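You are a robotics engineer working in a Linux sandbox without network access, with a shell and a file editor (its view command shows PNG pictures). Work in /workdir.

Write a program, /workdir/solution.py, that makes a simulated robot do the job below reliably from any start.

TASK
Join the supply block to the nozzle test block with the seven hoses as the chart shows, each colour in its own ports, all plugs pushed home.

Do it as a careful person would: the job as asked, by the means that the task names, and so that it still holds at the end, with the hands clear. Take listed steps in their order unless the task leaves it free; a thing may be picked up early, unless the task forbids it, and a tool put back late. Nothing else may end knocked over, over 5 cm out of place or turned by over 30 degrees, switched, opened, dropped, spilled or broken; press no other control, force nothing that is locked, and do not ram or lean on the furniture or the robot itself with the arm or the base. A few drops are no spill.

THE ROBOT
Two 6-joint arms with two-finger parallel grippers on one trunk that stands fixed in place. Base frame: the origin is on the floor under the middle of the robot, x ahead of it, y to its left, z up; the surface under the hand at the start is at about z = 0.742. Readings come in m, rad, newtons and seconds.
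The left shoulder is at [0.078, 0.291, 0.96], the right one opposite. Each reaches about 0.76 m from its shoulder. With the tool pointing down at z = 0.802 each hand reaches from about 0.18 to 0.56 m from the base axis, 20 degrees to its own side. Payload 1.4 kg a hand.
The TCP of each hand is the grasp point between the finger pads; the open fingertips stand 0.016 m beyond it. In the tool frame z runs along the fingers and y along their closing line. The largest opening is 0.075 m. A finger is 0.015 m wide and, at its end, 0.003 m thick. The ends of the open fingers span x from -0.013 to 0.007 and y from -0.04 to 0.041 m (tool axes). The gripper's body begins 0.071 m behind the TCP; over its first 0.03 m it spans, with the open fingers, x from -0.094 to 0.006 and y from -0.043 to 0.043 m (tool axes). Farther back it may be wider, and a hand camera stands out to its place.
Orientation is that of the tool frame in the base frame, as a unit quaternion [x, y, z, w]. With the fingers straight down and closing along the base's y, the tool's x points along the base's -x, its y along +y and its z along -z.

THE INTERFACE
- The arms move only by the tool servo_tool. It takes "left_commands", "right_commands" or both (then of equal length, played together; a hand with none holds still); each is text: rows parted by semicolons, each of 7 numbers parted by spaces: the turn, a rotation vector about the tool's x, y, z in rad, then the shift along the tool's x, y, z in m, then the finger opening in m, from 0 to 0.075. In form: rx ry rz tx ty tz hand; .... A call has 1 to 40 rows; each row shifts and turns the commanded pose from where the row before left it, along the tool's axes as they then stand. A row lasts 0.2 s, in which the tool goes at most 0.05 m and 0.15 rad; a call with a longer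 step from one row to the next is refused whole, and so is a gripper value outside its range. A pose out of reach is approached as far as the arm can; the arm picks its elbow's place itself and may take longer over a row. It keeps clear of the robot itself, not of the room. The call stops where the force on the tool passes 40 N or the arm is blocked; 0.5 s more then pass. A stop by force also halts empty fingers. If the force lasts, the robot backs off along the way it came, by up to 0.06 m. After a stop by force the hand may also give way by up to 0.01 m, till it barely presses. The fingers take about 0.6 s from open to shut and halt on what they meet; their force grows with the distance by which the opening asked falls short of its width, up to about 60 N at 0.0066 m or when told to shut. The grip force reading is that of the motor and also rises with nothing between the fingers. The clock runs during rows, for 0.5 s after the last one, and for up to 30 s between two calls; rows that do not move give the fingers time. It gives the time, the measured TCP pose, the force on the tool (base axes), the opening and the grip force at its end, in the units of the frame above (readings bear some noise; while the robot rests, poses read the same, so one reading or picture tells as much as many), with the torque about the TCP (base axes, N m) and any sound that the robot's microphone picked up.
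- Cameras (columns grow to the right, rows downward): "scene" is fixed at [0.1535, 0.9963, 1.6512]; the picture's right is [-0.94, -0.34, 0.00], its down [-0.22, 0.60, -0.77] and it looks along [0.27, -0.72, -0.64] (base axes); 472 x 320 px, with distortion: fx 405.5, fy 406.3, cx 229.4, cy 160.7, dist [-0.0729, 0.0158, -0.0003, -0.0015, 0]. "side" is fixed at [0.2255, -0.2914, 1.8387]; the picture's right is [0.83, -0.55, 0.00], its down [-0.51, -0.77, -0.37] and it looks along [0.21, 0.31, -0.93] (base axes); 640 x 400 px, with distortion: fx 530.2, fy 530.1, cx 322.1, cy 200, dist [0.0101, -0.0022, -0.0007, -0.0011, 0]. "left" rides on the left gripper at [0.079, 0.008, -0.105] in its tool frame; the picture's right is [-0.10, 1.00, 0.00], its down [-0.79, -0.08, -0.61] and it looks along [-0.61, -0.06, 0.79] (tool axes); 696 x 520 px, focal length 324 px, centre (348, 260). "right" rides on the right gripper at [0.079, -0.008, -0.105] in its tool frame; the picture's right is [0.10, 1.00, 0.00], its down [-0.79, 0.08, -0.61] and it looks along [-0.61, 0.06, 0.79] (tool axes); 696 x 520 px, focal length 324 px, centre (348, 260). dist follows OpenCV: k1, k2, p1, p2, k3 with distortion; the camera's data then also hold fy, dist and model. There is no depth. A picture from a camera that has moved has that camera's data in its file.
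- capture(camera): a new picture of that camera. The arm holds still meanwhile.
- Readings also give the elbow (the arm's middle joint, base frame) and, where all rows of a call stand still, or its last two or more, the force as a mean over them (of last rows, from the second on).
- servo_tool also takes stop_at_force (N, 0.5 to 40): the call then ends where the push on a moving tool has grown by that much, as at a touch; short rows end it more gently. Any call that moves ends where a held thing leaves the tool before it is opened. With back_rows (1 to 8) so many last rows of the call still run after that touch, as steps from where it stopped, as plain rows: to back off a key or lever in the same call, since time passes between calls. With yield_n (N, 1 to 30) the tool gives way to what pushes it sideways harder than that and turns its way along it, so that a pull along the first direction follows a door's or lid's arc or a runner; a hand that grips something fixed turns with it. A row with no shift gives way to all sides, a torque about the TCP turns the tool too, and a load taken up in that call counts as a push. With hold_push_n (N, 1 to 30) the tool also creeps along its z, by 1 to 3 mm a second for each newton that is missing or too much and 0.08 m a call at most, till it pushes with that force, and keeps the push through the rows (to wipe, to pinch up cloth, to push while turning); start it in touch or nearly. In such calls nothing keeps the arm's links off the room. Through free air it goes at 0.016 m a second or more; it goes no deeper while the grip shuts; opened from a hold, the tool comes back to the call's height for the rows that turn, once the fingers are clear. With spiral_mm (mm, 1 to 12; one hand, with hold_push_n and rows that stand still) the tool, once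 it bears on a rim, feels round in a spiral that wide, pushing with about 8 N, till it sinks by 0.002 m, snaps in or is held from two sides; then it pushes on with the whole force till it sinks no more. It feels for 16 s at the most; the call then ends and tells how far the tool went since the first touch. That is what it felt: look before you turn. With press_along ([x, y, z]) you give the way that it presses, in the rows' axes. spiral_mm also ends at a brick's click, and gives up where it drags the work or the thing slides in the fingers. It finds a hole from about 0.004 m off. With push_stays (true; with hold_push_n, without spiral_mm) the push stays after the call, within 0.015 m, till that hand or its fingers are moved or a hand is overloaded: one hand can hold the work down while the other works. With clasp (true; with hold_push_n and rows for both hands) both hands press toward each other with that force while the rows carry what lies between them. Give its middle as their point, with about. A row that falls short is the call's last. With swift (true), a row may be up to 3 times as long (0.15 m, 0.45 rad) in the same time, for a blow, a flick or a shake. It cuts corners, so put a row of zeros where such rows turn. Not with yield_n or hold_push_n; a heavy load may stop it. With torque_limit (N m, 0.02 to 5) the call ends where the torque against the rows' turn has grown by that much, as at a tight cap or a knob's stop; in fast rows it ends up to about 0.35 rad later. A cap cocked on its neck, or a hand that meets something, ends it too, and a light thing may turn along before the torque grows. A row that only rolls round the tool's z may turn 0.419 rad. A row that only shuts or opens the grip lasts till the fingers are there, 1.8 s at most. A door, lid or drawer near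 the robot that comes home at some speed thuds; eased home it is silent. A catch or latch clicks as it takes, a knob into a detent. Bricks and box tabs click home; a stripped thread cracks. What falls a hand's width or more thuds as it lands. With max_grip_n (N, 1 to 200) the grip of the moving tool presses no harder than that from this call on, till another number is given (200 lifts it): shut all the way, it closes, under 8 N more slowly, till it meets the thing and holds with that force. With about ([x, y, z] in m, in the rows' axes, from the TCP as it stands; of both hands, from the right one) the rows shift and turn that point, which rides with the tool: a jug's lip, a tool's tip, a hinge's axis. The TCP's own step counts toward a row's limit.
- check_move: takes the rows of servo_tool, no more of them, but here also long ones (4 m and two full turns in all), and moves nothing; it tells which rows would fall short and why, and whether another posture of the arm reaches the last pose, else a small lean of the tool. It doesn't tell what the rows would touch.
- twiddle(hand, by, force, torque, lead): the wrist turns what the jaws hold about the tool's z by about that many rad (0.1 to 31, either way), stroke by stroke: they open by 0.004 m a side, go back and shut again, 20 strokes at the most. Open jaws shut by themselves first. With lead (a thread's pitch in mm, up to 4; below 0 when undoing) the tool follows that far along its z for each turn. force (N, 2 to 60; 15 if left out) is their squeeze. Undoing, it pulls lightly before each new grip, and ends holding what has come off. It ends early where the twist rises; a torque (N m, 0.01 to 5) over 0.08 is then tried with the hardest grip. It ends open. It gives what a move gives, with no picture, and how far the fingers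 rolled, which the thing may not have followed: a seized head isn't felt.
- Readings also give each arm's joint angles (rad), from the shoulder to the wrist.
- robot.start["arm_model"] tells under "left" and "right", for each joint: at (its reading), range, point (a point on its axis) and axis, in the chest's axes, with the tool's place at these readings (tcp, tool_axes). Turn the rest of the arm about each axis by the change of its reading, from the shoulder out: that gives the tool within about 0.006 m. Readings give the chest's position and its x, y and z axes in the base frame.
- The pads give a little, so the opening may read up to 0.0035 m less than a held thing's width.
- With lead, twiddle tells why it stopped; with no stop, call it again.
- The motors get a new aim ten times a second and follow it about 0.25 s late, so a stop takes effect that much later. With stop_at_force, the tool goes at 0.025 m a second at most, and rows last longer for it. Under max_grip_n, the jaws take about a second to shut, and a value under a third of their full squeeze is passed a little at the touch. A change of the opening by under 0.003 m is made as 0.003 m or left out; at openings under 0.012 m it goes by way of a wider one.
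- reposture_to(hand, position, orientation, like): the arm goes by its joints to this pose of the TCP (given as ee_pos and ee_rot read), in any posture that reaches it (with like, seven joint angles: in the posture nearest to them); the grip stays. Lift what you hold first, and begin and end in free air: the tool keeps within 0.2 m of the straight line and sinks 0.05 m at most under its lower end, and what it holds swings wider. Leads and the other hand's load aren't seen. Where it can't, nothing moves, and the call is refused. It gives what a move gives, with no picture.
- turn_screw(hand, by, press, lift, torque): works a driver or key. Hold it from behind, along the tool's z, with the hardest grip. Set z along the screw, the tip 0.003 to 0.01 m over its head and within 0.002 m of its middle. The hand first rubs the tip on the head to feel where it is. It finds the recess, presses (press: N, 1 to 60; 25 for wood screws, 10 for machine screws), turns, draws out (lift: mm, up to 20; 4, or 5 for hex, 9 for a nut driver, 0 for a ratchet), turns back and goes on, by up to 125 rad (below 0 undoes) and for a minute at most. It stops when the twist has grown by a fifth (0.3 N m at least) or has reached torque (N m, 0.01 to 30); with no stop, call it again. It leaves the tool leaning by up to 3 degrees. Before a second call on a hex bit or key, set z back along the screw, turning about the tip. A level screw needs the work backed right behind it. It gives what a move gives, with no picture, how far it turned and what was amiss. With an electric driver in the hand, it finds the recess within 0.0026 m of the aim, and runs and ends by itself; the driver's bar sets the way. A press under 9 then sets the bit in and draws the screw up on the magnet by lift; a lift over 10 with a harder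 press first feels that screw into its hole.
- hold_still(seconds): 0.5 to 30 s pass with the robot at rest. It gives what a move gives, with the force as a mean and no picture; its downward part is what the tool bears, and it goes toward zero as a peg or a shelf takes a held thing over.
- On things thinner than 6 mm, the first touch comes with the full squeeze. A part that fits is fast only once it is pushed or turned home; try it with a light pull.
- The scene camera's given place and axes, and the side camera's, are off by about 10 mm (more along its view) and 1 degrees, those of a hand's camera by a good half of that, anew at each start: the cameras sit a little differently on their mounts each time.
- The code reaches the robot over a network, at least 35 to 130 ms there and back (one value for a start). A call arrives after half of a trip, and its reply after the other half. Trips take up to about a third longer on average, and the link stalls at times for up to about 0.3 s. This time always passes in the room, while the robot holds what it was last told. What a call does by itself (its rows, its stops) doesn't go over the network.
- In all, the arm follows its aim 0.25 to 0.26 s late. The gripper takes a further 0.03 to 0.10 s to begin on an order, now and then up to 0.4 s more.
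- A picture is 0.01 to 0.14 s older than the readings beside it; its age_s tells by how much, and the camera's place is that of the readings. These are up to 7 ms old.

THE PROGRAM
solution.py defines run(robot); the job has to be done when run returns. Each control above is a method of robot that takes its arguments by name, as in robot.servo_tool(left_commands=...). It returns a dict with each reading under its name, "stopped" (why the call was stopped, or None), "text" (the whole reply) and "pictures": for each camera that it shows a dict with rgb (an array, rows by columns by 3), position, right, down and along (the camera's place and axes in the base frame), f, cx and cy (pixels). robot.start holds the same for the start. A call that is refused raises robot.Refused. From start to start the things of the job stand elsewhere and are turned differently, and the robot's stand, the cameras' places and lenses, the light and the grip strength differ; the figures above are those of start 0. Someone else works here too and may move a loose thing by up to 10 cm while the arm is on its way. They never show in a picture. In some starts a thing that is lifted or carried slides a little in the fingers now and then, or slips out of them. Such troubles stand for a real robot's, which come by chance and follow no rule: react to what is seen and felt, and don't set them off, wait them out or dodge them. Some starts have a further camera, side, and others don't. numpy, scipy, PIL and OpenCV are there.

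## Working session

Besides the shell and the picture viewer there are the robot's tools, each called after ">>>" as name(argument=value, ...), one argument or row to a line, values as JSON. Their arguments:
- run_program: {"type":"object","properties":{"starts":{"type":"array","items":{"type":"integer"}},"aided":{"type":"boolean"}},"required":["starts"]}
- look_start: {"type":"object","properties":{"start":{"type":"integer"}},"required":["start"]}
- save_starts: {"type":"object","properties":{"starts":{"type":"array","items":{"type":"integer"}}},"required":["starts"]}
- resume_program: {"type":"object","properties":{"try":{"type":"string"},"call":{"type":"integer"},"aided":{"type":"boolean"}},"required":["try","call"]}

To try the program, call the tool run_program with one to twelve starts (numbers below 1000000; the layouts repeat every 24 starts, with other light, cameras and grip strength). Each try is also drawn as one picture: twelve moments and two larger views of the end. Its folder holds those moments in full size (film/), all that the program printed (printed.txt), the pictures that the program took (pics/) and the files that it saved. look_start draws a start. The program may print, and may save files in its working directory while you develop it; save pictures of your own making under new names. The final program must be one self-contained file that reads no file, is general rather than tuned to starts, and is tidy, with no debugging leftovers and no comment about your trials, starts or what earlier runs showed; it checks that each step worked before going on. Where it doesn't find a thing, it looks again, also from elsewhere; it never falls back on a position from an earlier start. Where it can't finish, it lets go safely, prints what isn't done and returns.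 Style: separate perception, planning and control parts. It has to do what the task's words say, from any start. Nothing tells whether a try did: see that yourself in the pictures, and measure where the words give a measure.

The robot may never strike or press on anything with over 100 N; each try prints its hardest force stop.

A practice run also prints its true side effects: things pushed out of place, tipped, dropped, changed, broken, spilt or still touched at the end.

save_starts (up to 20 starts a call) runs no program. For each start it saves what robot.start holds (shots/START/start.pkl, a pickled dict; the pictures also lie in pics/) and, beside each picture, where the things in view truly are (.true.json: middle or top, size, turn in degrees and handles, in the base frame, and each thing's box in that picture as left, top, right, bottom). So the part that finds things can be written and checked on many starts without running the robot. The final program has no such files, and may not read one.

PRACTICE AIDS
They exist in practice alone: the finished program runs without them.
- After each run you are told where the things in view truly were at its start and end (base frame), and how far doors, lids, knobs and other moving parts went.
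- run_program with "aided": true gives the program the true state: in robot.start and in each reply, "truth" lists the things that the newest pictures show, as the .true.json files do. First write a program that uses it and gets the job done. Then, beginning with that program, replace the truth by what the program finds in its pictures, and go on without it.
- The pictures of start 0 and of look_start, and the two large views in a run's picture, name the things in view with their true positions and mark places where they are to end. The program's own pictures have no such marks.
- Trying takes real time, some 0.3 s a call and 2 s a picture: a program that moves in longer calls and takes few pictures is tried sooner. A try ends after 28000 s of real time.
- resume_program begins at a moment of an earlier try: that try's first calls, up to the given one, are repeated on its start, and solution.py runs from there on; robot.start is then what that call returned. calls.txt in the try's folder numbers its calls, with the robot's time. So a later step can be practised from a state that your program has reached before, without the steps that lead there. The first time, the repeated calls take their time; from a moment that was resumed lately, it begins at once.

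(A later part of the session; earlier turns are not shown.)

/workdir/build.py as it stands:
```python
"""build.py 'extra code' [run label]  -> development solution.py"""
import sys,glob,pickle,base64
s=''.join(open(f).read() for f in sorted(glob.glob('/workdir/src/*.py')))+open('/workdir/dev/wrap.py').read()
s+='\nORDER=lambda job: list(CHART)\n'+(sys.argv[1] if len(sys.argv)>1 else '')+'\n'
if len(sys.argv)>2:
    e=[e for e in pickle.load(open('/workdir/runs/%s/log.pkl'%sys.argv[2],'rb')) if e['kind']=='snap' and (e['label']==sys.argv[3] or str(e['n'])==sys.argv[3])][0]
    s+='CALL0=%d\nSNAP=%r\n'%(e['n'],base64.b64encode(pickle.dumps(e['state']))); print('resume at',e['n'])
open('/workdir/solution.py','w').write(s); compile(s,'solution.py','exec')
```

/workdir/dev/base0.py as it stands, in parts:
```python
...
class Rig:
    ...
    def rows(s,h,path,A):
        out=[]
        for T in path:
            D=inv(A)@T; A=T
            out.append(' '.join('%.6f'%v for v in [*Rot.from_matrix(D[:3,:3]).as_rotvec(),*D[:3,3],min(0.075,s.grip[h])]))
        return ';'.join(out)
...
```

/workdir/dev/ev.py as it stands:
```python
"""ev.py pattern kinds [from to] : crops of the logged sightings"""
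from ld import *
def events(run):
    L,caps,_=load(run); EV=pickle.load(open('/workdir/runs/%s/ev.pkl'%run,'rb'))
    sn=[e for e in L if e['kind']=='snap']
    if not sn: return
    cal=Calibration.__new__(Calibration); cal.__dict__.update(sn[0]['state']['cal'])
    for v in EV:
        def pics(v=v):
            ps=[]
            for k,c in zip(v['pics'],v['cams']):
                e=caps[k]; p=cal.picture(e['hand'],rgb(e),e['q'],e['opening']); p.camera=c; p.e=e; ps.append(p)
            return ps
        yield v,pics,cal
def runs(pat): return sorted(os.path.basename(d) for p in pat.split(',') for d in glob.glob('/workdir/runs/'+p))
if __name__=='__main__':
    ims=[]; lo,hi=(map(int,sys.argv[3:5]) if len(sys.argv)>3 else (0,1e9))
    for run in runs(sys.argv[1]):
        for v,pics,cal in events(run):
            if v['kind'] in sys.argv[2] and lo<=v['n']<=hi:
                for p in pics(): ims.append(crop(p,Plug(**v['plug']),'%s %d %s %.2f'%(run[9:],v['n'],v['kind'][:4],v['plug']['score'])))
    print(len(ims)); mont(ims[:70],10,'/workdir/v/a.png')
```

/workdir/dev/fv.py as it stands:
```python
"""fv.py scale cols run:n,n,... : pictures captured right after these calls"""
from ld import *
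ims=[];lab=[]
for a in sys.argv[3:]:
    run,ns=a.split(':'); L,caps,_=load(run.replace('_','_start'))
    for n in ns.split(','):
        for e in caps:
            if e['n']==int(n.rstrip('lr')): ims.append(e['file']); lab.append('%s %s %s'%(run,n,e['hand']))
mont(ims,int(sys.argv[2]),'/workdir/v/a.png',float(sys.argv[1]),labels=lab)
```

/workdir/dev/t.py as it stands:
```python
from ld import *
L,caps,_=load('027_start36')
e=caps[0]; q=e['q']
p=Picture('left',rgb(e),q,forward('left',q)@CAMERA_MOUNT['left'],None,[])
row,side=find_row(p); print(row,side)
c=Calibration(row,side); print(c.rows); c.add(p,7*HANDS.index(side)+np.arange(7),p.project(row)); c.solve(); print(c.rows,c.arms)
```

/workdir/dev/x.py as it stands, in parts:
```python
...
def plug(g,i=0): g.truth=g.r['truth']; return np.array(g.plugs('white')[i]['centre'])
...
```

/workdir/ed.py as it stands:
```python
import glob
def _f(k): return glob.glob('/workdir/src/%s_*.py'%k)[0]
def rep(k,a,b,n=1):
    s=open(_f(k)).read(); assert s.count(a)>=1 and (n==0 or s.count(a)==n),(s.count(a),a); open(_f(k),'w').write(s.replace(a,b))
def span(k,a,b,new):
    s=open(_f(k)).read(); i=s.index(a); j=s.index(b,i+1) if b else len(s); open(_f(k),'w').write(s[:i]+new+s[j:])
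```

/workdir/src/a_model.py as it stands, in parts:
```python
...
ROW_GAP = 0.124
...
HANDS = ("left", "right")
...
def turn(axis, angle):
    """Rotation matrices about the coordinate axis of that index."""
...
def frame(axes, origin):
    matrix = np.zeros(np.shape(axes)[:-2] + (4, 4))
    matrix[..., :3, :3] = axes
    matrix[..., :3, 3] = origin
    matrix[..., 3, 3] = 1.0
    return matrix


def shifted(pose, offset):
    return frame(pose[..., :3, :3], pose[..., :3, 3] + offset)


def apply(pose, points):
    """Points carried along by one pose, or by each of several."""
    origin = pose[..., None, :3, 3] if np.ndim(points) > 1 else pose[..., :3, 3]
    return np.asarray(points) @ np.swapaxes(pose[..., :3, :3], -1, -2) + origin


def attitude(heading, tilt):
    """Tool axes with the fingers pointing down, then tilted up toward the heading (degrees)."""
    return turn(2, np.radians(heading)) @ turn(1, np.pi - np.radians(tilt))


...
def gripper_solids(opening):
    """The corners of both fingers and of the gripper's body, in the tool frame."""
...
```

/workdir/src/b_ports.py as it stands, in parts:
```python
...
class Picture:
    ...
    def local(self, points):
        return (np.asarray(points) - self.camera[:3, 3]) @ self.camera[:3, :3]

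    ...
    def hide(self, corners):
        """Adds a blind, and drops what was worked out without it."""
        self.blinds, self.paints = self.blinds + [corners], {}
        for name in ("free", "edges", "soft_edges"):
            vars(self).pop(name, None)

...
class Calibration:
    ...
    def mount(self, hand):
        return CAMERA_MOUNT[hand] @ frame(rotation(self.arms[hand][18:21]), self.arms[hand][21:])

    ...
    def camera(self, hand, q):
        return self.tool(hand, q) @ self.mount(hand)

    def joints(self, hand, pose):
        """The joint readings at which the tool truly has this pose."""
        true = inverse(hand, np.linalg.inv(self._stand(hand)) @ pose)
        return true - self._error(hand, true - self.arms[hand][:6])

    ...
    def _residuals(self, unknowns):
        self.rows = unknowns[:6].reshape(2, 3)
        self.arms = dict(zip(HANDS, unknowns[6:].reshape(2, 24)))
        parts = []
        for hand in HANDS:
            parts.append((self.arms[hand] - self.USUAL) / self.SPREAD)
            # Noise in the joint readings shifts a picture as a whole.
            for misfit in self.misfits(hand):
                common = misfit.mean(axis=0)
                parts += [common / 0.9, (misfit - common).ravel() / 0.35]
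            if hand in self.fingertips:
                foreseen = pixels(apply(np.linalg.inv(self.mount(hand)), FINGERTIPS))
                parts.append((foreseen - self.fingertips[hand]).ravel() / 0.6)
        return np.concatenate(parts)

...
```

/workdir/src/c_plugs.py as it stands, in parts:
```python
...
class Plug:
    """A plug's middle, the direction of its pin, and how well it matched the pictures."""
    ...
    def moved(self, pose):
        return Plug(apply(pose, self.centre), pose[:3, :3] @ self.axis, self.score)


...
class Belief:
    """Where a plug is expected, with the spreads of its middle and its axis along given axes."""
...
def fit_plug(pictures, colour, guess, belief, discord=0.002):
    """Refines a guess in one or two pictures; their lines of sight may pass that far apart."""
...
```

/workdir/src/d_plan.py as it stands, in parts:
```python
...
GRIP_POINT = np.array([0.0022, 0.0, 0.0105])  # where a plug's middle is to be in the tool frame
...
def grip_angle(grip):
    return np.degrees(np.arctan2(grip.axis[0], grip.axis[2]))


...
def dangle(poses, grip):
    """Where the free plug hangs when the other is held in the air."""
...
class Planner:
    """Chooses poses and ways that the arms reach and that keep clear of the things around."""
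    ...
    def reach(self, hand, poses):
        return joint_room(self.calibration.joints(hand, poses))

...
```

```bash
cd /workdir; python3 - <<'E'
from ed import *
rep('b','''        parts = []
        for hand in HANDS:
            parts.append((self.arms''','''        apart = (self.rows[0] - self.rows[1]) @ turn(2, self.rows[0, 2])
        parts = [(apart - [0.0, ROW_GAP, 0.0]) / [0.003, 0.003, 0.02]]
        for hand in HANDS:
            parts.append((self.arms''')
E
cd dev; OMP_NUM_THREADS=1 python3 t.py | sed -n 8,11p | cut -c1-60; cd ..
python3 build.py "TMAX=260
ORDER=lambda job: [['yellow','white'],['black','orange'],['blue','red'],['white','blue']][int(job.planner.bench[0,3]*1e5)%4]"
```

```text
[[ 0.4471  0.0271  0.0681]
 [ 0.4555 -0.0966  0.0681]]
[[ 0.4674  0.0203  0.0288]
 [ 0.471  -0.1037  0.0288]] {'left': array([-0.    , -0.0137
```

>>> run_program(
  starts=[40,41,42,43],
  aided=true,
)

```text
start 40: the program ran to its end; ended at 106 s after 79 calls; force stops 0; side effects: hs black a is still touched; picture: runs/028_start40/film.png
truly, at the start (base frame, m): white hose middle [0.506, 0.181, 0.744]; white hose plug middle [0.358, 0.18, 0.747], turned 90.0 degrees; white hose plug middle [0.655, 0.182, 0.747], turned 90.0 degrees; yellow hose middle [0.453, 0.148, 0.744]; yellow hose plug middle [0.305, 0.146, 0.747], turned 91.0 degrees; yellow hose plug middle [0.601, 0.149, 0.747], turned 91.0 degrees; orange hose middle [0.532, 0.111, 0.744]; orange hose plug middle [0.386, 0.086, 0.747], turned 100.0 degrees; orange hose plug middle [0.678, 0.137, 0.747], turned 100.0 degrees; black hose middle [0.503, 0.045, 0.744]; black hose plug middle [0.355, 0.048, 0.747], turned 89.0 degrees; black hose plug middle [0.651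, 0.042, 0.747], turned 89.0 degrees; blue hose middle [0.466, -0.264, 0.744]; blue hose plug middle [0.317, -0.257, 0.747], turned 87.0 degrees; blue hose plug middle [0.614, -0.271, 0.747], turned 87.0 degrees; red hose middle [0.444, -0.315, 0.744]
truly, at the end (base frame, m): white hose middle [0.506, 0.181, 0.744]; white hose plug middle [0.358, 0.18, 0.747], turned 90.0 degrees; white hose plug middle [0.655, 0.182, 0.747], turned 90.0 degrees; yellow hose middle [0.453, 0.148, 0.744]; yellow hose plug middle [0.305, 0.146, 0.747], turned 91.0 degrees; yellow hose plug middle [0.601, 0.149, 0.747], turned 91.0 degrees; orange hose middle [0.533, 0.112, 0.744]; orange hose plug middle [0.388, 0.079, 0.747], turned 105.0 degrees; orange hose plug middle [0.679, 0.137, 0.747], turned 99.0 degrees; black hose middle [0.403, -0.245, 1.095]; black hose plug middle [0.396, -0.167, 1.109], turned 16.0 degrees; black hose plug middle [0.408, -0.301, 0.968], turned -11.0 degrees; blue hose middle [0.466, -0.264, 0.744]; blue hose plug middle [0.317, -0.257, 0.747], turned 87.0 degrees; blue hose plug middle [0.614, -0.271, 0.747], turned 87.0 degrees; red hose middle [0.444, -0.315, 0.744]

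start 41: the program ran to its end; ended at 125 s after 91 calls; force stops 0; side effects: hs white a is still touched; hs white b is still touched; hs white hose is still touched; picture: runs/028_start41/film.png
truly, at the start (base frame, m): white hose middle [0.412, 0.185, 0.744]; white hose plug middle [0.264, 0.185, 0.747], turned 90.0 degrees; white hose plug middle [0.56, 0.185, 0.747], turned 90.0 degrees; yellow hose middle [0.471, 0.147, 0.744]; yellow hose plug middle [0.323, 0.148, 0.747], turned 90.0 degrees; yellow hose plug middle [0.62, 0.145, 0.747], turned 90.0 degrees; orange hose middle [0.425, 0.091, 0.744]; orange hose plug middle [0.277, 0.089, 0.747], turned 91.0 degrees; orange hose plug middle [0.573, 0.093, 0.747], turned 91.0 degrees; black hose middle [0.393, 0.036, 0.744]; black hose plug middle [0.244, 0.023, 0.747], turned 92.0 degrees; black hose plug middle [0.54, 0.034, 0.747], turned 92.0 degrees; blue hose middle [0.43, -0.279, 0.744]; blue hose plug middle [0.282, -0.278, 0.747], turned 90.0 degrees; blue hose plug middle [0.578, -0.279, 0.747], turned 90.0 degrees; red hose middle [0.415, -0.311, 0.744]
truly, at the end (base frame, m): white hose middle [0.535, -0.108, 0.875]; white hose plug middle [0.518, -0.044, 0.795], turned 3.0 degrees; white hose plug middle [0.519, -0.15, 0.803], turned -97.0 degrees; yellow hose middle [0.471, 0.147, 0.744]; yellow hose plug middle [0.323, 0.148, 0.747], turned 90.0 degrees; yellow hose plug middle [0.62, 0.145, 0.747], turned 90.0 degrees; orange hose middle [0.425, 0.091, 0.744]; orange hose plug middle [0.277, 0.089, 0.747], turned 91.0 degrees; orange hose plug middle [0.573, 0.093, 0.747], turned 91.0 degrees; black hose middle [0.393, 0.036, 0.744]; black hose plug middle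 [0.244, 0.023, 0.747], turned 92.0 degrees; black hose plug middle [0.54, 0.034, 0.747], turned 92.0 degrees; blue hose middle [0.43, -0.279, 0.744]; blue hose plug middle [0.282, -0.278, 0.747], turned 90.0 degrees; blue hose plug middle [0.578, -0.279, 0.747], turned 90.0 degrees; red hose middle [0.415, -0.311, 0.744]

start 42: the program ran to its end; ended at 207 s after 132 calls; force stops 0; side effects: hs orange a is still touched; hs orange b is still touched; hs orange hose is still touched; hs black hose is still touched; picture: runs/028_start42/film.png
truly, at the start (base frame, m): white hose middle [0.444, 0.224, 0.744]; white hose plug middle [0.296, 0.222, 0.747], turned 91.0 degrees; white hose plug middle [0.592, 0.225, 0.747], turned 91.0 degrees; yellow hose middle [0.476, 0.18, 0.744]; yellow hose plug middle [0.328, 0.182, 0.747], turned 89.0 degrees; yellow hose plug middle [0.624, 0.178, 0.747], turned 89.0 degrees; orange hose middle [0.49, 0.136, 0.744]; orange hose plug middle [0.342, 0.136, 0.747], turned 90.0 degrees; orange hose plug middle [0.639, 0.136, 0.747], turned 90.0 degrees; black hose middle [0.458, 0.091, 0.744]; black hose plug middle [0.31, 0.1, 0.747], turned 87.0 degrees; black hose plug middle [0.606, 0.083, 0.747], turned 87.0 degrees; blue hose middle [0.555, -0.225, 0.744]; blue hose plug middle [0.409, -0.199, 0.747], turned 80.0 degrees; blue hose plug middle [0.701, -0.252, 0.747], turned 80.0 degrees; red hose middle [0.436, -0.255, 0.744]
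truly, at the end (base frame, m): white hose middle [0.444, 0.224, 0.744]; white hose plug middle [0.592, 0.225, 0.747], turned 91.0 degrees; yellow hose middle [0.476, 0.18, 0.744]; yellow hose plug middle [0.328, 0.182, 0.747], turned 89.0 degrees; yellow hose plug middle [0.624, 0.178, 0.747], turned 89.0 degrees; orange hose middle [0.488, -0.065, 0.873]; orange hose plug middle [0.496, 0.005, 0.787], turned 6.0 degrees; orange hose plug middle [0.462, -0.116, 0.812], turned -21.0 degrees; black hose middle [0.477, -0.142, 0.829]; black hose plug middle [0.42, -0.076, 0.77], turned 180.0 degrees; black hose plug middle [0.497, -0.118, 0.787], turned -1.0 degrees; blue hose middle [0.555, -0.225, 0.744]; blue hose plug middle [0.409, -0.199, 0.747], turned 80.0 degrees; blue hose plug middle [0.701, -0.252, 0.747], turned 80.0 degrees; red hose middle [0.436, -0.255, 0.744]; red hose plug middle [0.289, -0.242, 0.747], turned 85.0 degrees

start 43: the program ran to its end; ended at 95 s after 69 calls; force stops 0; side effects: hs white a is still touched; picture: runs/028_start43/film.png
truly, at the start (base frame, m): white hose middle [0.47, 0.267, 0.744]; white hose plug middle [0.321, 0.267, 0.747], turned 90.0 degrees; white hose plug middle [0.618, 0.266, 0.747], turned 90.0 degrees; yellow hose middle [0.408, 0.23, 0.744]; yellow hose plug middle [0.259, 0.229, 0.747], turned 90.0 degrees; yellow hose plug middle [0.556, 0.23, 0.747], turned 90.0 degrees; orange hose middle [0.495, 0.185, 0.744]; orange hose plug middle [0.347, 0.181, 0.747], turned 91.0 degrees; orange hose plug middle [0.643, 0.188, 0.747], turned 91.0 degrees; black hose middle [0.409, 0.135, 0.744]; black hose plug middle [0.26, 0.128, 0.747], turned 90.0 degrees; black hose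 plug middle [0.557, 0.128, 0.747], turned 90.0 degrees; blue hose middle [0.461, -0.156, 0.744]; blue hose plug middle [0.314, -0.175, 0.747], turned 97.0 degrees; blue hose plug middle [0.608, -0.136, 0.747], turned 98.0 degrees; red hose middle [0.437, -0.209, 0.744]
truly, at the end (base frame, m): white hose middle [0.401, -0.233, 1.098]; white hose plug middle [0.391, -0.16, 1.112], turned 8.0 degrees; white hose plug middle [0.408, -0.287, 0.97], turned 0.0 degrees; yellow hose middle [0.408, 0.23, 0.744]; yellow hose plug middle [0.259, 0.229, 0.747], turned 90.0 degrees; yellow hose plug middle [0.556, 0.23, 0.747], turned 90.0 degrees; orange hose middle [0.495, 0.185, 0.744]; orange hose plug middle [0.347, 0.181, 0.747], turned 91.0 degrees; orange hose plug middle [0.643, 0.188, 0.747], turned 91.0 degrees; black hose middle [0.409, 0.135, 0.744]; black hose plug middle [0.557, 0.128, 0.747], turned 90.0 degrees; blue hose middle [0.461, -0.156, 0.744]; blue hose plug middle [0.314, -0.175, 0.747], turned 97.0 degrees; blue hose plug middle [0.608, -0.136, 0.747], turned 98.0 degrees; red hose middle [0.437, -0.209, 0.744]; red hose plug middle [0.289, -0.212, 0.747], turned 91.0 degrees
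```

```bash
cd /workdir; for s in 40 41 42 43; do echo "--- $s"; grep -v '^  \|^Traceback' runs/028_start$s/out.txt | cut -c1-210; done
```

```text
--- 40
[26 t32] left [(7, 0.5, -1.1), (14, 0.0, -0.1), (14, 0.4, 0.4), (11, 0.2, 0.1), (10, -1.4, 0.5), (12, 2.2, -0.3), (9, -1.8, 0.4), (13, -0.1, 1.4)]
[52 t68] right [(7, -0.3, 0.2), (14, -0.1, 0.5), (14, -0.8, 0.5), (11, -0.4, -0.5), (8, 1.0, 1.4), (11, -1.2, -0.1), (11, 1.8, 0.6), (13, 1.0, -0.8)]
[54 t71] bench [ 0.4577 -0.1057]
[54 t71] ===== hose black
[57 t75] lying black 0.70 cost 0.46 1.15 T[355  48 747] tilt 90 d[-4.3 -1.1  0.9]
[59 t80] close black 0.76 T[355  48 747] tilt 90 d[-3.4 -0.4  1.2]
[61 t84] pick left angle 60 open 0.028 cost 0.47 [-0.1477  3.1546 16.5034] roll -0.14
[62 t85] width 0.0125
[64 t86] held black 0.60 w 0.0125 angle 60/60 [ 2.3  0.  18.2] [-0.1  0.  16.5] T[350  45 780] tilt 91 d[-2.5 -0.6  2.2]
[69 t98] hanging black 0.31 off [  8.5  90.8 -62. ] [-0.15 -0.14 -0.98] T[ 396 -167 1110] tilt 1 d[ -17.5  237.8 -197. ]
[71 t101] near black 0.46 angle 54 short 136.5 [  2.4 -51.6 153.1] [-0.23 -0.09 -0.97] T[ 396 -167 1109] tilt 1 d[  18.3  238.4 -209.6]
[73 t102] near black 0.53 angle 59 short 137.9 [  2.  -51.8 154.6] [-0.24 -0.09 -0.97] T[ 396 -167 1109] tilt 1 d[  20.   238.6 -210.5]
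[75 t103] near black 0.50 angle 64 short 137.7 [  2.  -51.7 154.5] [-0.24 -0.08 -0.97] T[ 396 -167 1109] tilt 1 d[  20.   238.4 -210.5]
[77 t104] near black 0.52 angle 69 short 138.1 [  1.9 -51.9 155. ] [-0.24 -0.08 -0.97] T[ 396 -167 1109] tilt 1 d[  20.3  238.7 -210.7]
[79 t106] near black 0.51 angle 74 short 138.4 [  1.8 -51.9 155.5] [-0.24 -0.08 -0.97] T[ 396 -167 1109] tilt 1 d[  20.5  239.1 -211. ]
<run_path>.Setback: the hanging plug kept moving away
END t106 real 188 cpu 10 calls 79
--- 41
[26 t30] left [(7, 1.5, -0.3), (14, -0.1, -0.3), (14, 0.1, 0.4), (10, 0.4, -0.4), (8, -2.0, 0.6), (12, 2.4, 0.2), (10, -2.5, -0.3), (12, 0.1, 1.4)]
[52 t65] right [(7, -0.7, 0.1), (14, 0.3, 0.6), (14, -0.6, 0.5), (11, -0.3, -0.5), (8, 1.0, 0.9), (11, -1.4, -0.3), (9, 1.5, -0.1), (11, -1.2, 0.1)]
[54 t69] bench [ 0.4102 -0.1051]
[54 t69] ===== hose white
[57 t72] lying white 0.60 cost 0.07 1.41 T[264 185 747] tilt 90 d[-2.2 -0.  -0.6]
[59 t76] close white 0.72 T[264 185 747] tilt 90 d[-0.9  0.9  2.4]
[61 t80] pick left angle 57 open 0.028 cost 0.07 [ 0.7867  0.8619 10.9787] roll 0.00
[62 t81] width 0.0131
[64 t83] held white 0.56 w 0.0131 angle 58/57 [-0.3 -0.4 13.6] [ 0.8  0.  11. ] T[265 185 785] tilt 90 d[-1.1 -0.7  0.2]
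[69 t94] hanging white 0.54 off [ -5.1  14.6 -10.3] [ 0.03 -0.18 -0.98] T[365  -5 966] tilt 10 d[-0.1 -0.4 -1.3]
[71 t100] near white 0.53 angle 54 short -0.5 [-1.5 -0.2 -1.8] [ 0.05 -0.16 -0.99] T[365  -5 966] tilt 10 d[-0.4 -0.5 -0.8]
[74 t103] held white 0.38 w 0.0124 angle 52/52 [ 3.8  0.1 14.6] [ 2.2  0.  10.5] T[365  -5 965] tilt 10 d[ 0.   0.8 -1.9]
[74 t103] ===== held white
[74 t103] watch cost 1.07 0.0 -0.11 0.04 10.0 38
[74 t103] plug in left heading -87.5
[77 t110] port white 0.28 marks [10, 4] tip [-0.9  4.2 15.4] lean [-0.6  0.8] grip 57.5 [ 0.2 -0.7 11.7] T[518 -39 812] tilt 5 d[-0.7  0.  -1.6]
[77 t110] nudge [0. 0. 0.] aim 57.5
[81 t114] port white 0.27 marks [8, 4] tip [-0.1 -2.3 -1.5] lean [-0.5  0.1] grip 57.7 [-0.6 -0.5 13. ] T[518 -44 795] tilt 4 d[ 0.1 -1.3 -1.5]
[82 t116] nudge [0.1 1.9 0. ] aim 57.6
[86 t120] port white 0.28 marks [8, 4] tip [ 3.2  0.5 -0. ] lean [0.8 0.4] grip 58.2 [-0.6 -0.7 12.7] T[521 -42 796] tilt 4 d[-0.1 -0.6 -1. ]
[87 t121] nudge [-2.5  1.5  0. ] aim 57.9
[91 t125] port white 0.00 marks [7, 4] tip [-0.3 -1.8 -1.5] lean [0.3 0.1] grip 58.2 [-0.6 -0.7 12.7] T[518 -44 795] tilt 3 d[-0.4 -0.7 -1.5]
<run_path>.Setback: the held plug was not seen
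END t125 real 275 cpu 13 calls 91
--- 42
[26 t32] left [(7, 1.2, -0.4), (14, -0.1, -0.2), (14, 0.5, 0.2), (11, -0.2, -0.2), (10, -1.8, 0.3), (12, 3.0, -0.0), (7, -1.0, 1.3), (12, -1.6, -0.2)]
[52 t66] right [(7, 0.3, -0.5), (14, 0.1, -0.3), (14, -1.0, 0.0), (11, 0.2, -0.9), (8, 1.3, 0.9), (12, -1.3, -0.4), (11, 1.8, 0.4), (12, 0.5, -0.5)]
[54 t70] bench [ 0.4404 -0.0602]
[54 t70] ===== hose black
[57 t73] lying black 0.71 cost 0.38 1.02 T[310 100 747] tilt 90 d[-20.7  -3.5  -0.6]
[57 t73] lying black 0.58 cost 5.25 5.51 T[606  83 747] tilt 90 d[-19.4  -8.1  -1. ]
[59 t78] close black 0.75 T[310 100 747] tilt 90 d[-18.2  -4.1   0.5]
[61 t82] pick left angle 57 open 0.028 cost 0.38 [-1.4399  0.6711 14.4652] roll 0.00
[62 t83] width 0.0124
[64 t84] held black 0.61 w 0.0124 angle 57/57 [ 0.4 -0.2 13.9] [-1.4  0.  14.5] T[309  98 780] tilt 91 d[-18.3  -3.6   2.4]
[69 t95] hanging black 0.64 off [-14.7  10.3  -7.3] [ 0.03 -0.14 -0.99] T[374  -4 969] tilt 9 d[-18.7  -5.7  -1.3]
[71 t102] near black 0.83 angle 54 short 1.2 [-1.5 -0.1  0.4] [ 0.02 -0.12 -0.99] T[374  -4 969] tilt 9 d[-18.4  -4.9  -1.4]
[74 t104] held black 0.61 w 0.0132 angle 53/53 [ 3.4  0.2 13.3] [ 2.2  0.  10.5] T[375  -4 968] tilt 9 d[-20.   -2.9  -1.8]
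[74 t104] ===== held black
[74 t104] watch cost 1.02 0.0 -0.11 0.04 10.0 38
[74 t104] plug in left heading -90.0
[77 t111] port black 0.53 marks [11, 10] tip [-0.2 -0.3 15. ] lean [-0.6  0.7] grip 57.2 [-0.5  0.2 15.3] T[460   6 812] tilt 1 d[-18.8  -4.6  -2. ]
[77 t111] nudge [0. 0. 0.] aim 57.2
[81 t116] port black 0.53 marks [8, 10] tip [-0.2  0.4 -1.9] lean [-0.3  0.6] grip 57.8 [-0.3 -0.  14.9] T[460   7 795] tilt 1 d[-18.9  -4.9  -1.9]
[82 t120]    !!  {'heard': 'snap'}
[82 t120] stroke snap [ 0.4 -3.3  0.7] T[459   6 787] tilt 3 d[-17.9  -3.9   6.1]
[85 t124] seated T[460   6 787] tilt 2 d[-18.8  -4.1   0. ]
[85 t124] watch cost 0.90 0.02 0.09 0.04 -20.0 38
[85 t124] plug in right heading 87.5
[88 t130] port black 0.41 marks [10, 7] tip [-0.1 -2.4 15.5] lean [-0.4 -1.7] grip 54.2 [ 3.8  0.3 12.4] T[ 496 -120  812] tilt 2 d[-20.4  -4.6  -1.5]
[88 t130] nudge [0. 0. 0.] aim 54.3
[92 t135] port black 0.41 marks [7, 7] tip [-0.3  1.  -2.1] lean [-0.3 -0.7] grip 54.8 [ 3.8  0.2 12.7] T[ 496 -117  795] tilt 1 d[-20.5  -4.5  -2.1]
[93 t139]    !!  {'heard': 'snap'}
[93 t139] stroke snap [ 0.9  0.5 -0.5] T[ 496 -116  787] tilt 2 d[-20.5  -5.5   5.9]
[96 t143] seated T[ 496 -117  787] tilt 1 d[-20.4  -5.8   0. ]
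[96 t143] ===== hose orange
[97 t148]    !!  {'heard': 'pop'}
[99 t149] lying orange 0.67 cost 0.07 1.12 T[343 128 747] tilt 90 d[-19.6  -1.9  -1.2]
[99 t149] lying orange 0.58 cost 101.85 103.52 T[640 137 747] tilt 90 d[-19.8  -5.4  -0. ]
[101 t153] close orange 0.72 T[343 128 747] tilt 90 d[-18.6  -4.9  -1.5]
[103 t157] pick left angle 57 open 0.028 cost 0.07 [ 2.3578 -0.5686 15.4538] roll -0.00
[104 t158] width 0.0132
[106 t160] held orange 0.56 w 0.0132 angle 58/57 [ 2.6 -0.2 12.4] [ 2.4 -0.  15.5] T[343 129 782] tilt 90 d[-18.6  -4.8   2. ]
[111 t170] hanging orange 0.66 off [-1.5 11.5 -7.8] [ 0.05 -0.16 -0.99] T[388  -3 969] tilt 9 d[-19.5  -5.5  -1.8]
[113 t176] near orange 0.82 angle 54 short 2.4 [-0.7 -1.5  2.6] [ 0.05 -0.15 -0.99] T[388  -3 969] tilt 9 d[-19.6  -4.1  -2.1]
[115 t178] near orange 0.83 angle 54 short 0.9 [-0.7 -0.2  0.5] [ 0.04 -0.14 -0.99] T[388  -3 969] tilt 9 d[-19.5  -3.9  -2.5]
[118 t181] held orange 0.65 w 0.0124 angle 54/54 [ 5.   0.1 11.6] [ 2.2  0.  10.5] T[389  -3 967] tilt 9 d[-19.7  -3.7  -2. ]
[118 t181] ===== held orange
[118 t181] watch cost 1.03 0.0 -0.11 0.04 10.0 38
[118 t181] plug in left heading -87.5
[121 t188] port orange 0.50 marks [10, 4] tip [ 0.8  3.9 18.9] lean [-0.7  1.8] grip 59.0 [ 1.9 -0.3 13.4] T[497  10 816] tilt 3 d[-18.8  -5.4  -2.1]
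[121 t188] nudge [0. 0. 0.] aim 59.0
[125 t193] port orange 0.47 marks [3, 4] tip [-0.4 -0.4 -2.1] lean [-0.4  0.9] grip 59.9 [ 1.8 -0.3 13.5] T[496   7 795] tilt 1 d[-19.1  -6.3  -2.1]
[126 t197]    !!  {'heard': 'snap'}
[126 t197] stroke snap [ 4.8 -1.8  1.2] T[496   6 787] tilt 2 d[-19.1  -5.3   5.9]
[129 t201] seated T[496   6 787] tilt 3 d[-18.8  -4.6   0. ]
[129 t201] watch cost 0.90 0.02 0.09 0.04 -20.0 38
[129 t201] plug in right heading 87.5
[132 t207] port orange 0.00 marks [8, 4] tip [ 2.1  1.7 15.6] lean [ 0.1 -0.3] grip 53.6 [ 5.   0.1 11.6] T[ 462 -116  812] tilt 1 d[-20.3  -4.6  -1.4]
<run_path>.Setback: the held plug was not seen
END t207 real 547 cpu 18 calls 132
--- 43
[26 t32] left [(7, 0.4, -0.8), (14, 0.0, -0.1), (14, 0.1, 0.7), (12, -0.1, -0.2), (9, -1.6, 1.6), (11, 1.6, 0.6), (10, -1.9, 0.6), (11, 0.6, 0.6)]
[52 t66] right [(7, 0.2, -0.7), (14, -0.0, -0.1), (14, -0.0, 0.5), (10, 0.1, -0.3), (7, 1.8, 1.4), (10, -1.1, 0.3), (13, 1.5, 0.7), (11, -0.9, -0.3)]
[54 t70] bench [ 0.4134 -0.0079]
[54 t70] ===== hose white
[57 t73] lying white 0.62 cost 0.07 3.31 T[321 267 747] tilt 90 d[ 4.4 -2.  -1.9]
[59 t77] close white 0.76 T[321 267 747] tilt 90 d[ 5.3 -3.5  0.3]
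[61 t81] pick left angle 57 open 0.028 cost 0.07 [ 0.7991 -1.5598 13.3897] roll 0.00
[62 t82] width 0.013
[64 t84] held white 0.54 w 0.0130 angle 57/57 [ 2.3 -0.3 12. ] [ 0.8 -0.  13.4] T[320 268 781] tilt 90 d[ 5.6 -4.   3.3]
[69 t95] hanging white 0.27 off [-66.2  -5.4  36. ] [-0.15  0.32 -0.93] T[ 391 -160 1112] tilt 2 d[ -87.2  134.6 -101. ]
<run_path>.Setback: the hanging plug was not found
END t95 real 164 cpu 9 calls 69
```

```bash
cd /workdir/dev; export OMP_NUM_THREADS=1; python3 ev.py '028_start4[12]' held,port; cp ../v/a.png ../v/b.png; python3 fv.py 0.7 3 028_41:90,91 028_42:131,132,124,125
```

```text
28
```

View /workdir/v/b.png

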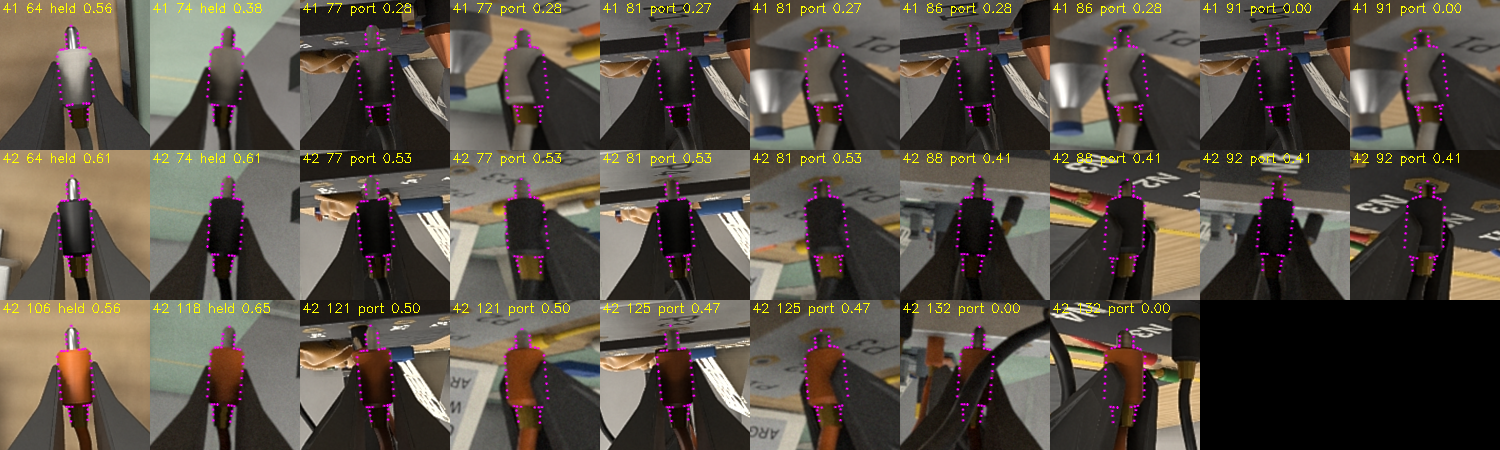

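View /workdir/v/a.png

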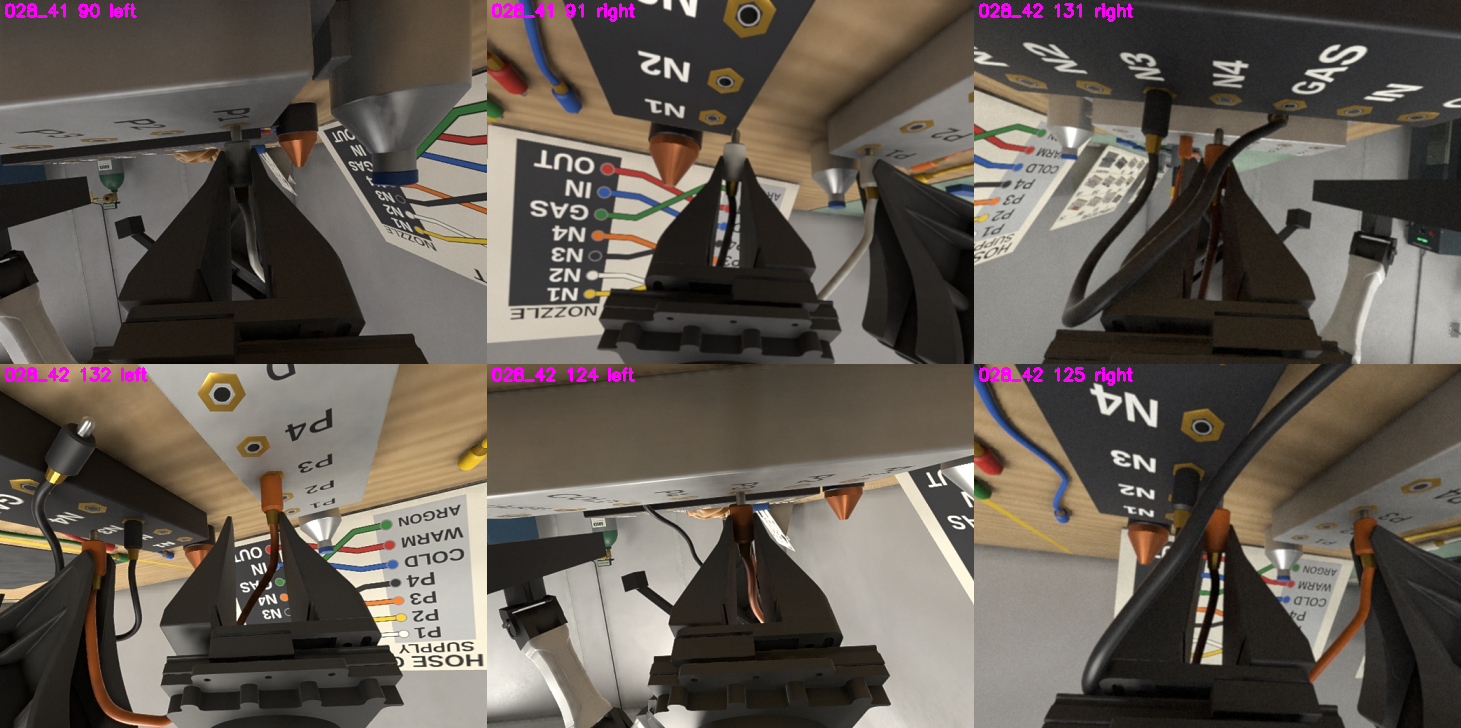

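```bash
cd /workdir/dev; export OMP_NUM_THREADS=1; cat > t.py <<'E'
from ev import *
for run in ['028_start40','028_start41','028_start42','028_start43']:
    ev=list(events(run)); cal=ev[0][2]; P=Planner(cal)
    g=Plug(GRIP_POINT,np.array([np.sin(1.0),0,np.cos(1.0)]))
    tilts=np.arange(0.,85,6)
    poses = frame(attitude(-82, tilts), np.zeros(3)); poses = shifted(poses, np.array([0.37,-0.02,0.975]) - dangle(poses, g))
    print(run,P.reach('left',poses).round(2), cal.arms['left'][:6].round(3))
print(cal.joints('left',poses).round(2)[:9], poses[:9,:3,3])
for v,pics,cal in events('028_start41'):
    if v['kind']=='port': print([t for t in v['truth'] if t['name']=='white hose plug']); break
E
python3 t.py
```

```text
028_start40 [-1.   -1.   -1.   -1.   -1.   -0.28 -0.11  0.02  0.13  0.25  0.28  0.55  0.75  0.89  0.87] [ 0.004 -0.009  0.     0.01  -0.    -0.01 ]
028_start41 [-1.   -1.   -1.   -1.   -1.   -0.26 -0.1   0.03  0.15  0.26  0.29  0.56  0.76  0.9   0.88] [ 0.003 -0.006  0.003  0.012 -0.005  0.053]
028_start42 [-1.   -1.   -1.   -1.   -1.   -0.23 -0.06  0.07  0.19  0.31  0.24  0.52  0.73  0.89  0.91] [ 0.004 -0.013  0.001  0.072 -0.029 -0.002]
028_start43 [-1.   -1.   -1.   -1.   -1.   -0.27 -0.12  0.01  0.13  0.24  0.32  0.57  0.76  0.92  0.91] [ 0.003 -0.012  0.01  -0.015 -0.027 -0.009]
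[[  nan   nan   nan   nan   nan   nan]
 [  nan   nan   nan   nan   nan   nan]
 [  nan   nan   nan   nan   nan   nan]
 [  nan   nan   nan   nan   nan   nan]
 [  nan   nan   nan   nan   nan   nan]
 [ 0.42  0.33  0.73  1.81  1.15 -0.93]
 [ 0.37  0.21  0.96  1.65  1.05 -0.95]
 [ 0.31  0.12  1.14  1.53  0.95 -0.98]
 [ 0.26  0.04  1.3   1.41  0.84 -0.99]] [[0.3511 0.1146 1.1792]
 [0.3505 0.119  1.1727]
 [0.3498 0.1235 1.1661]
 [0.3496 0.1254 1.1597]
 [0.3493 0.1271 1.1533]
 [0.3491 0.1288 1.1467]
 [0.3488 0.1305 1.14  ]
 [0.3486 0.1322 1.1333]
 [0.3484 0.1338 1.1264]]
[{'name': 'white hose plug', 'centre': [0.518, -0.039, 0.812], 'size': [0.014, 0.014, 0.042], 'yaw': 3.0, 'tilt': 5, 'foot_top_z': [0.79, 0.834]}, {'name': 'white hose plug', 'centre': [0.52, -0.15, 0.804], 'size': [0.014, 0.014, 0.042], 'yaw': -97.0, 'tilt': 15, 'foot_top_z': [0.781, 0.827]}]
```

```bash
cd /workdir/dev; export OMP_NUM_THREADS=1; cat > p2.py <<'E'
"""re-fit port events offline"""
from ev import *
def port_events(pat):
  for run in runs(pat):
    for v,pics,cal in events(run):
        if v['kind']!='port': continue
        ps=pics(); hand=ps[0].hand
        pose=ps[0].camera@np.linalg.inv(cal.mount(hand))
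        fingers=[ps[1].local(apply(pose,s)) for s in gripper_solids(ps[0].e['opening'])[:2]]
        ps[1].hide(min(fingers,key=lambda c:np.linalg.norm(c[0])))
        b=Belief(**{**v['belief'],'plug':Plug(**v['belief']['plug'])})
        tr=[t for t in (v['truth'] or []) if t['name']==v['colour']+' hose plug']
        t=min(tr,key=lambda t:np.linalg.norm(t['centre']-b.plug.centre)) if tr else {}
        yield run,v,ps,pose,b,t,cal
if __name__=='__main__':
  for run,v,ps,pose,b,t,cal in port_events(sys.argv[1]):
        out=[]
        for s in (0.02,0.06,0.3):
            b.axis_spread=s
            p=fit_plug(ps,v['colour'],Plug(**v['plug']),b,0.0007)
            out.append('%.2f a%.1f lean%s'%(p.score,grip_angle(p.moved(np.linalg.inv(pose))),np.degrees(p.axis[:2]).round(1)))
        print(run[9:],v['n'],v['colour'],ps[0].hand,'T',t.get('tilt',0),' | '.join(out))
E
python3 p2.py '028*'
```

```text
41 77 white left T 5 0.28 a57.5 lean[-0.6  0.8] | 0.32 a61.7 lean[-0.9  5. ] | 0.34 a62.8 lean[-0.2  6.1]
41 81 white left T 4 0.27 a57.7 lean[-0.5  0.1] | 0.27 a57.9 lean[-1.   0.3] | 0.27 a57.9 lean[-1.1  0.3]
41 86 white left T 4 0.27 a58.1 lean[0.8 0.3] | 0.28 a59.3 lean[0.9 1.5] | 0.28 a59.8 lean[0.9 2.1]
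41 91 white left T 3 0.27 a57.9 lean[ 0.3 -0.2] | 0.27 a57.6 lean[ 0.4 -0.5] | 0.27 a57.6 lean[ 0.3 -0.5]
42 77 black left T 1 0.53 a57.2 lean[-0.6  0.7] | 0.54 a59.8 lean[1.9 3.3] | 0.55 a60.2 lean[2.1 3.7]
42 81 black left T 1 0.53 a57.7 lean[-0.3  0.6] | 0.55 a60.1 lean[2. 3.] | 0.55 a60.4 lean[2.1 3.2]
42 88 black right T 2 0.41 a54.2 lean[-0.3 -1.8] | 0.44 a57.1 lean[ 0.6 -4.7] | 0.45 a57.8 lean[ 0.8 -5.4]
42 92 black right T 1 0.41 a54.8 lean[-0.3 -0.7] | 0.42 a55.7 lean[ 0.  -1.6] | 0.42 a56.0 lean[ 0.1 -1.9]
42 121 orange left T 3 0.50 a59.0 lean[-0.7  1.7] | 0.52 a60.3 lean[-0.6  3.1] | 0.53 a60.7 lean[-0.6  3.5]
42 125 orange left T 1 0.47 a59.9 lean[-0.4  0.9] | 0.48 a60.8 lean[-0.2  1.8] | 0.48 a61.0 lean[-0.1  2. ]
42 132 orange right T 1 0.34 a53.9 lean[-0.3 -0.6] | 0.34 a54.1 lean[-0.3 -0.8] | 0.34 a62.7 lean[-0.2 -9.4]
```

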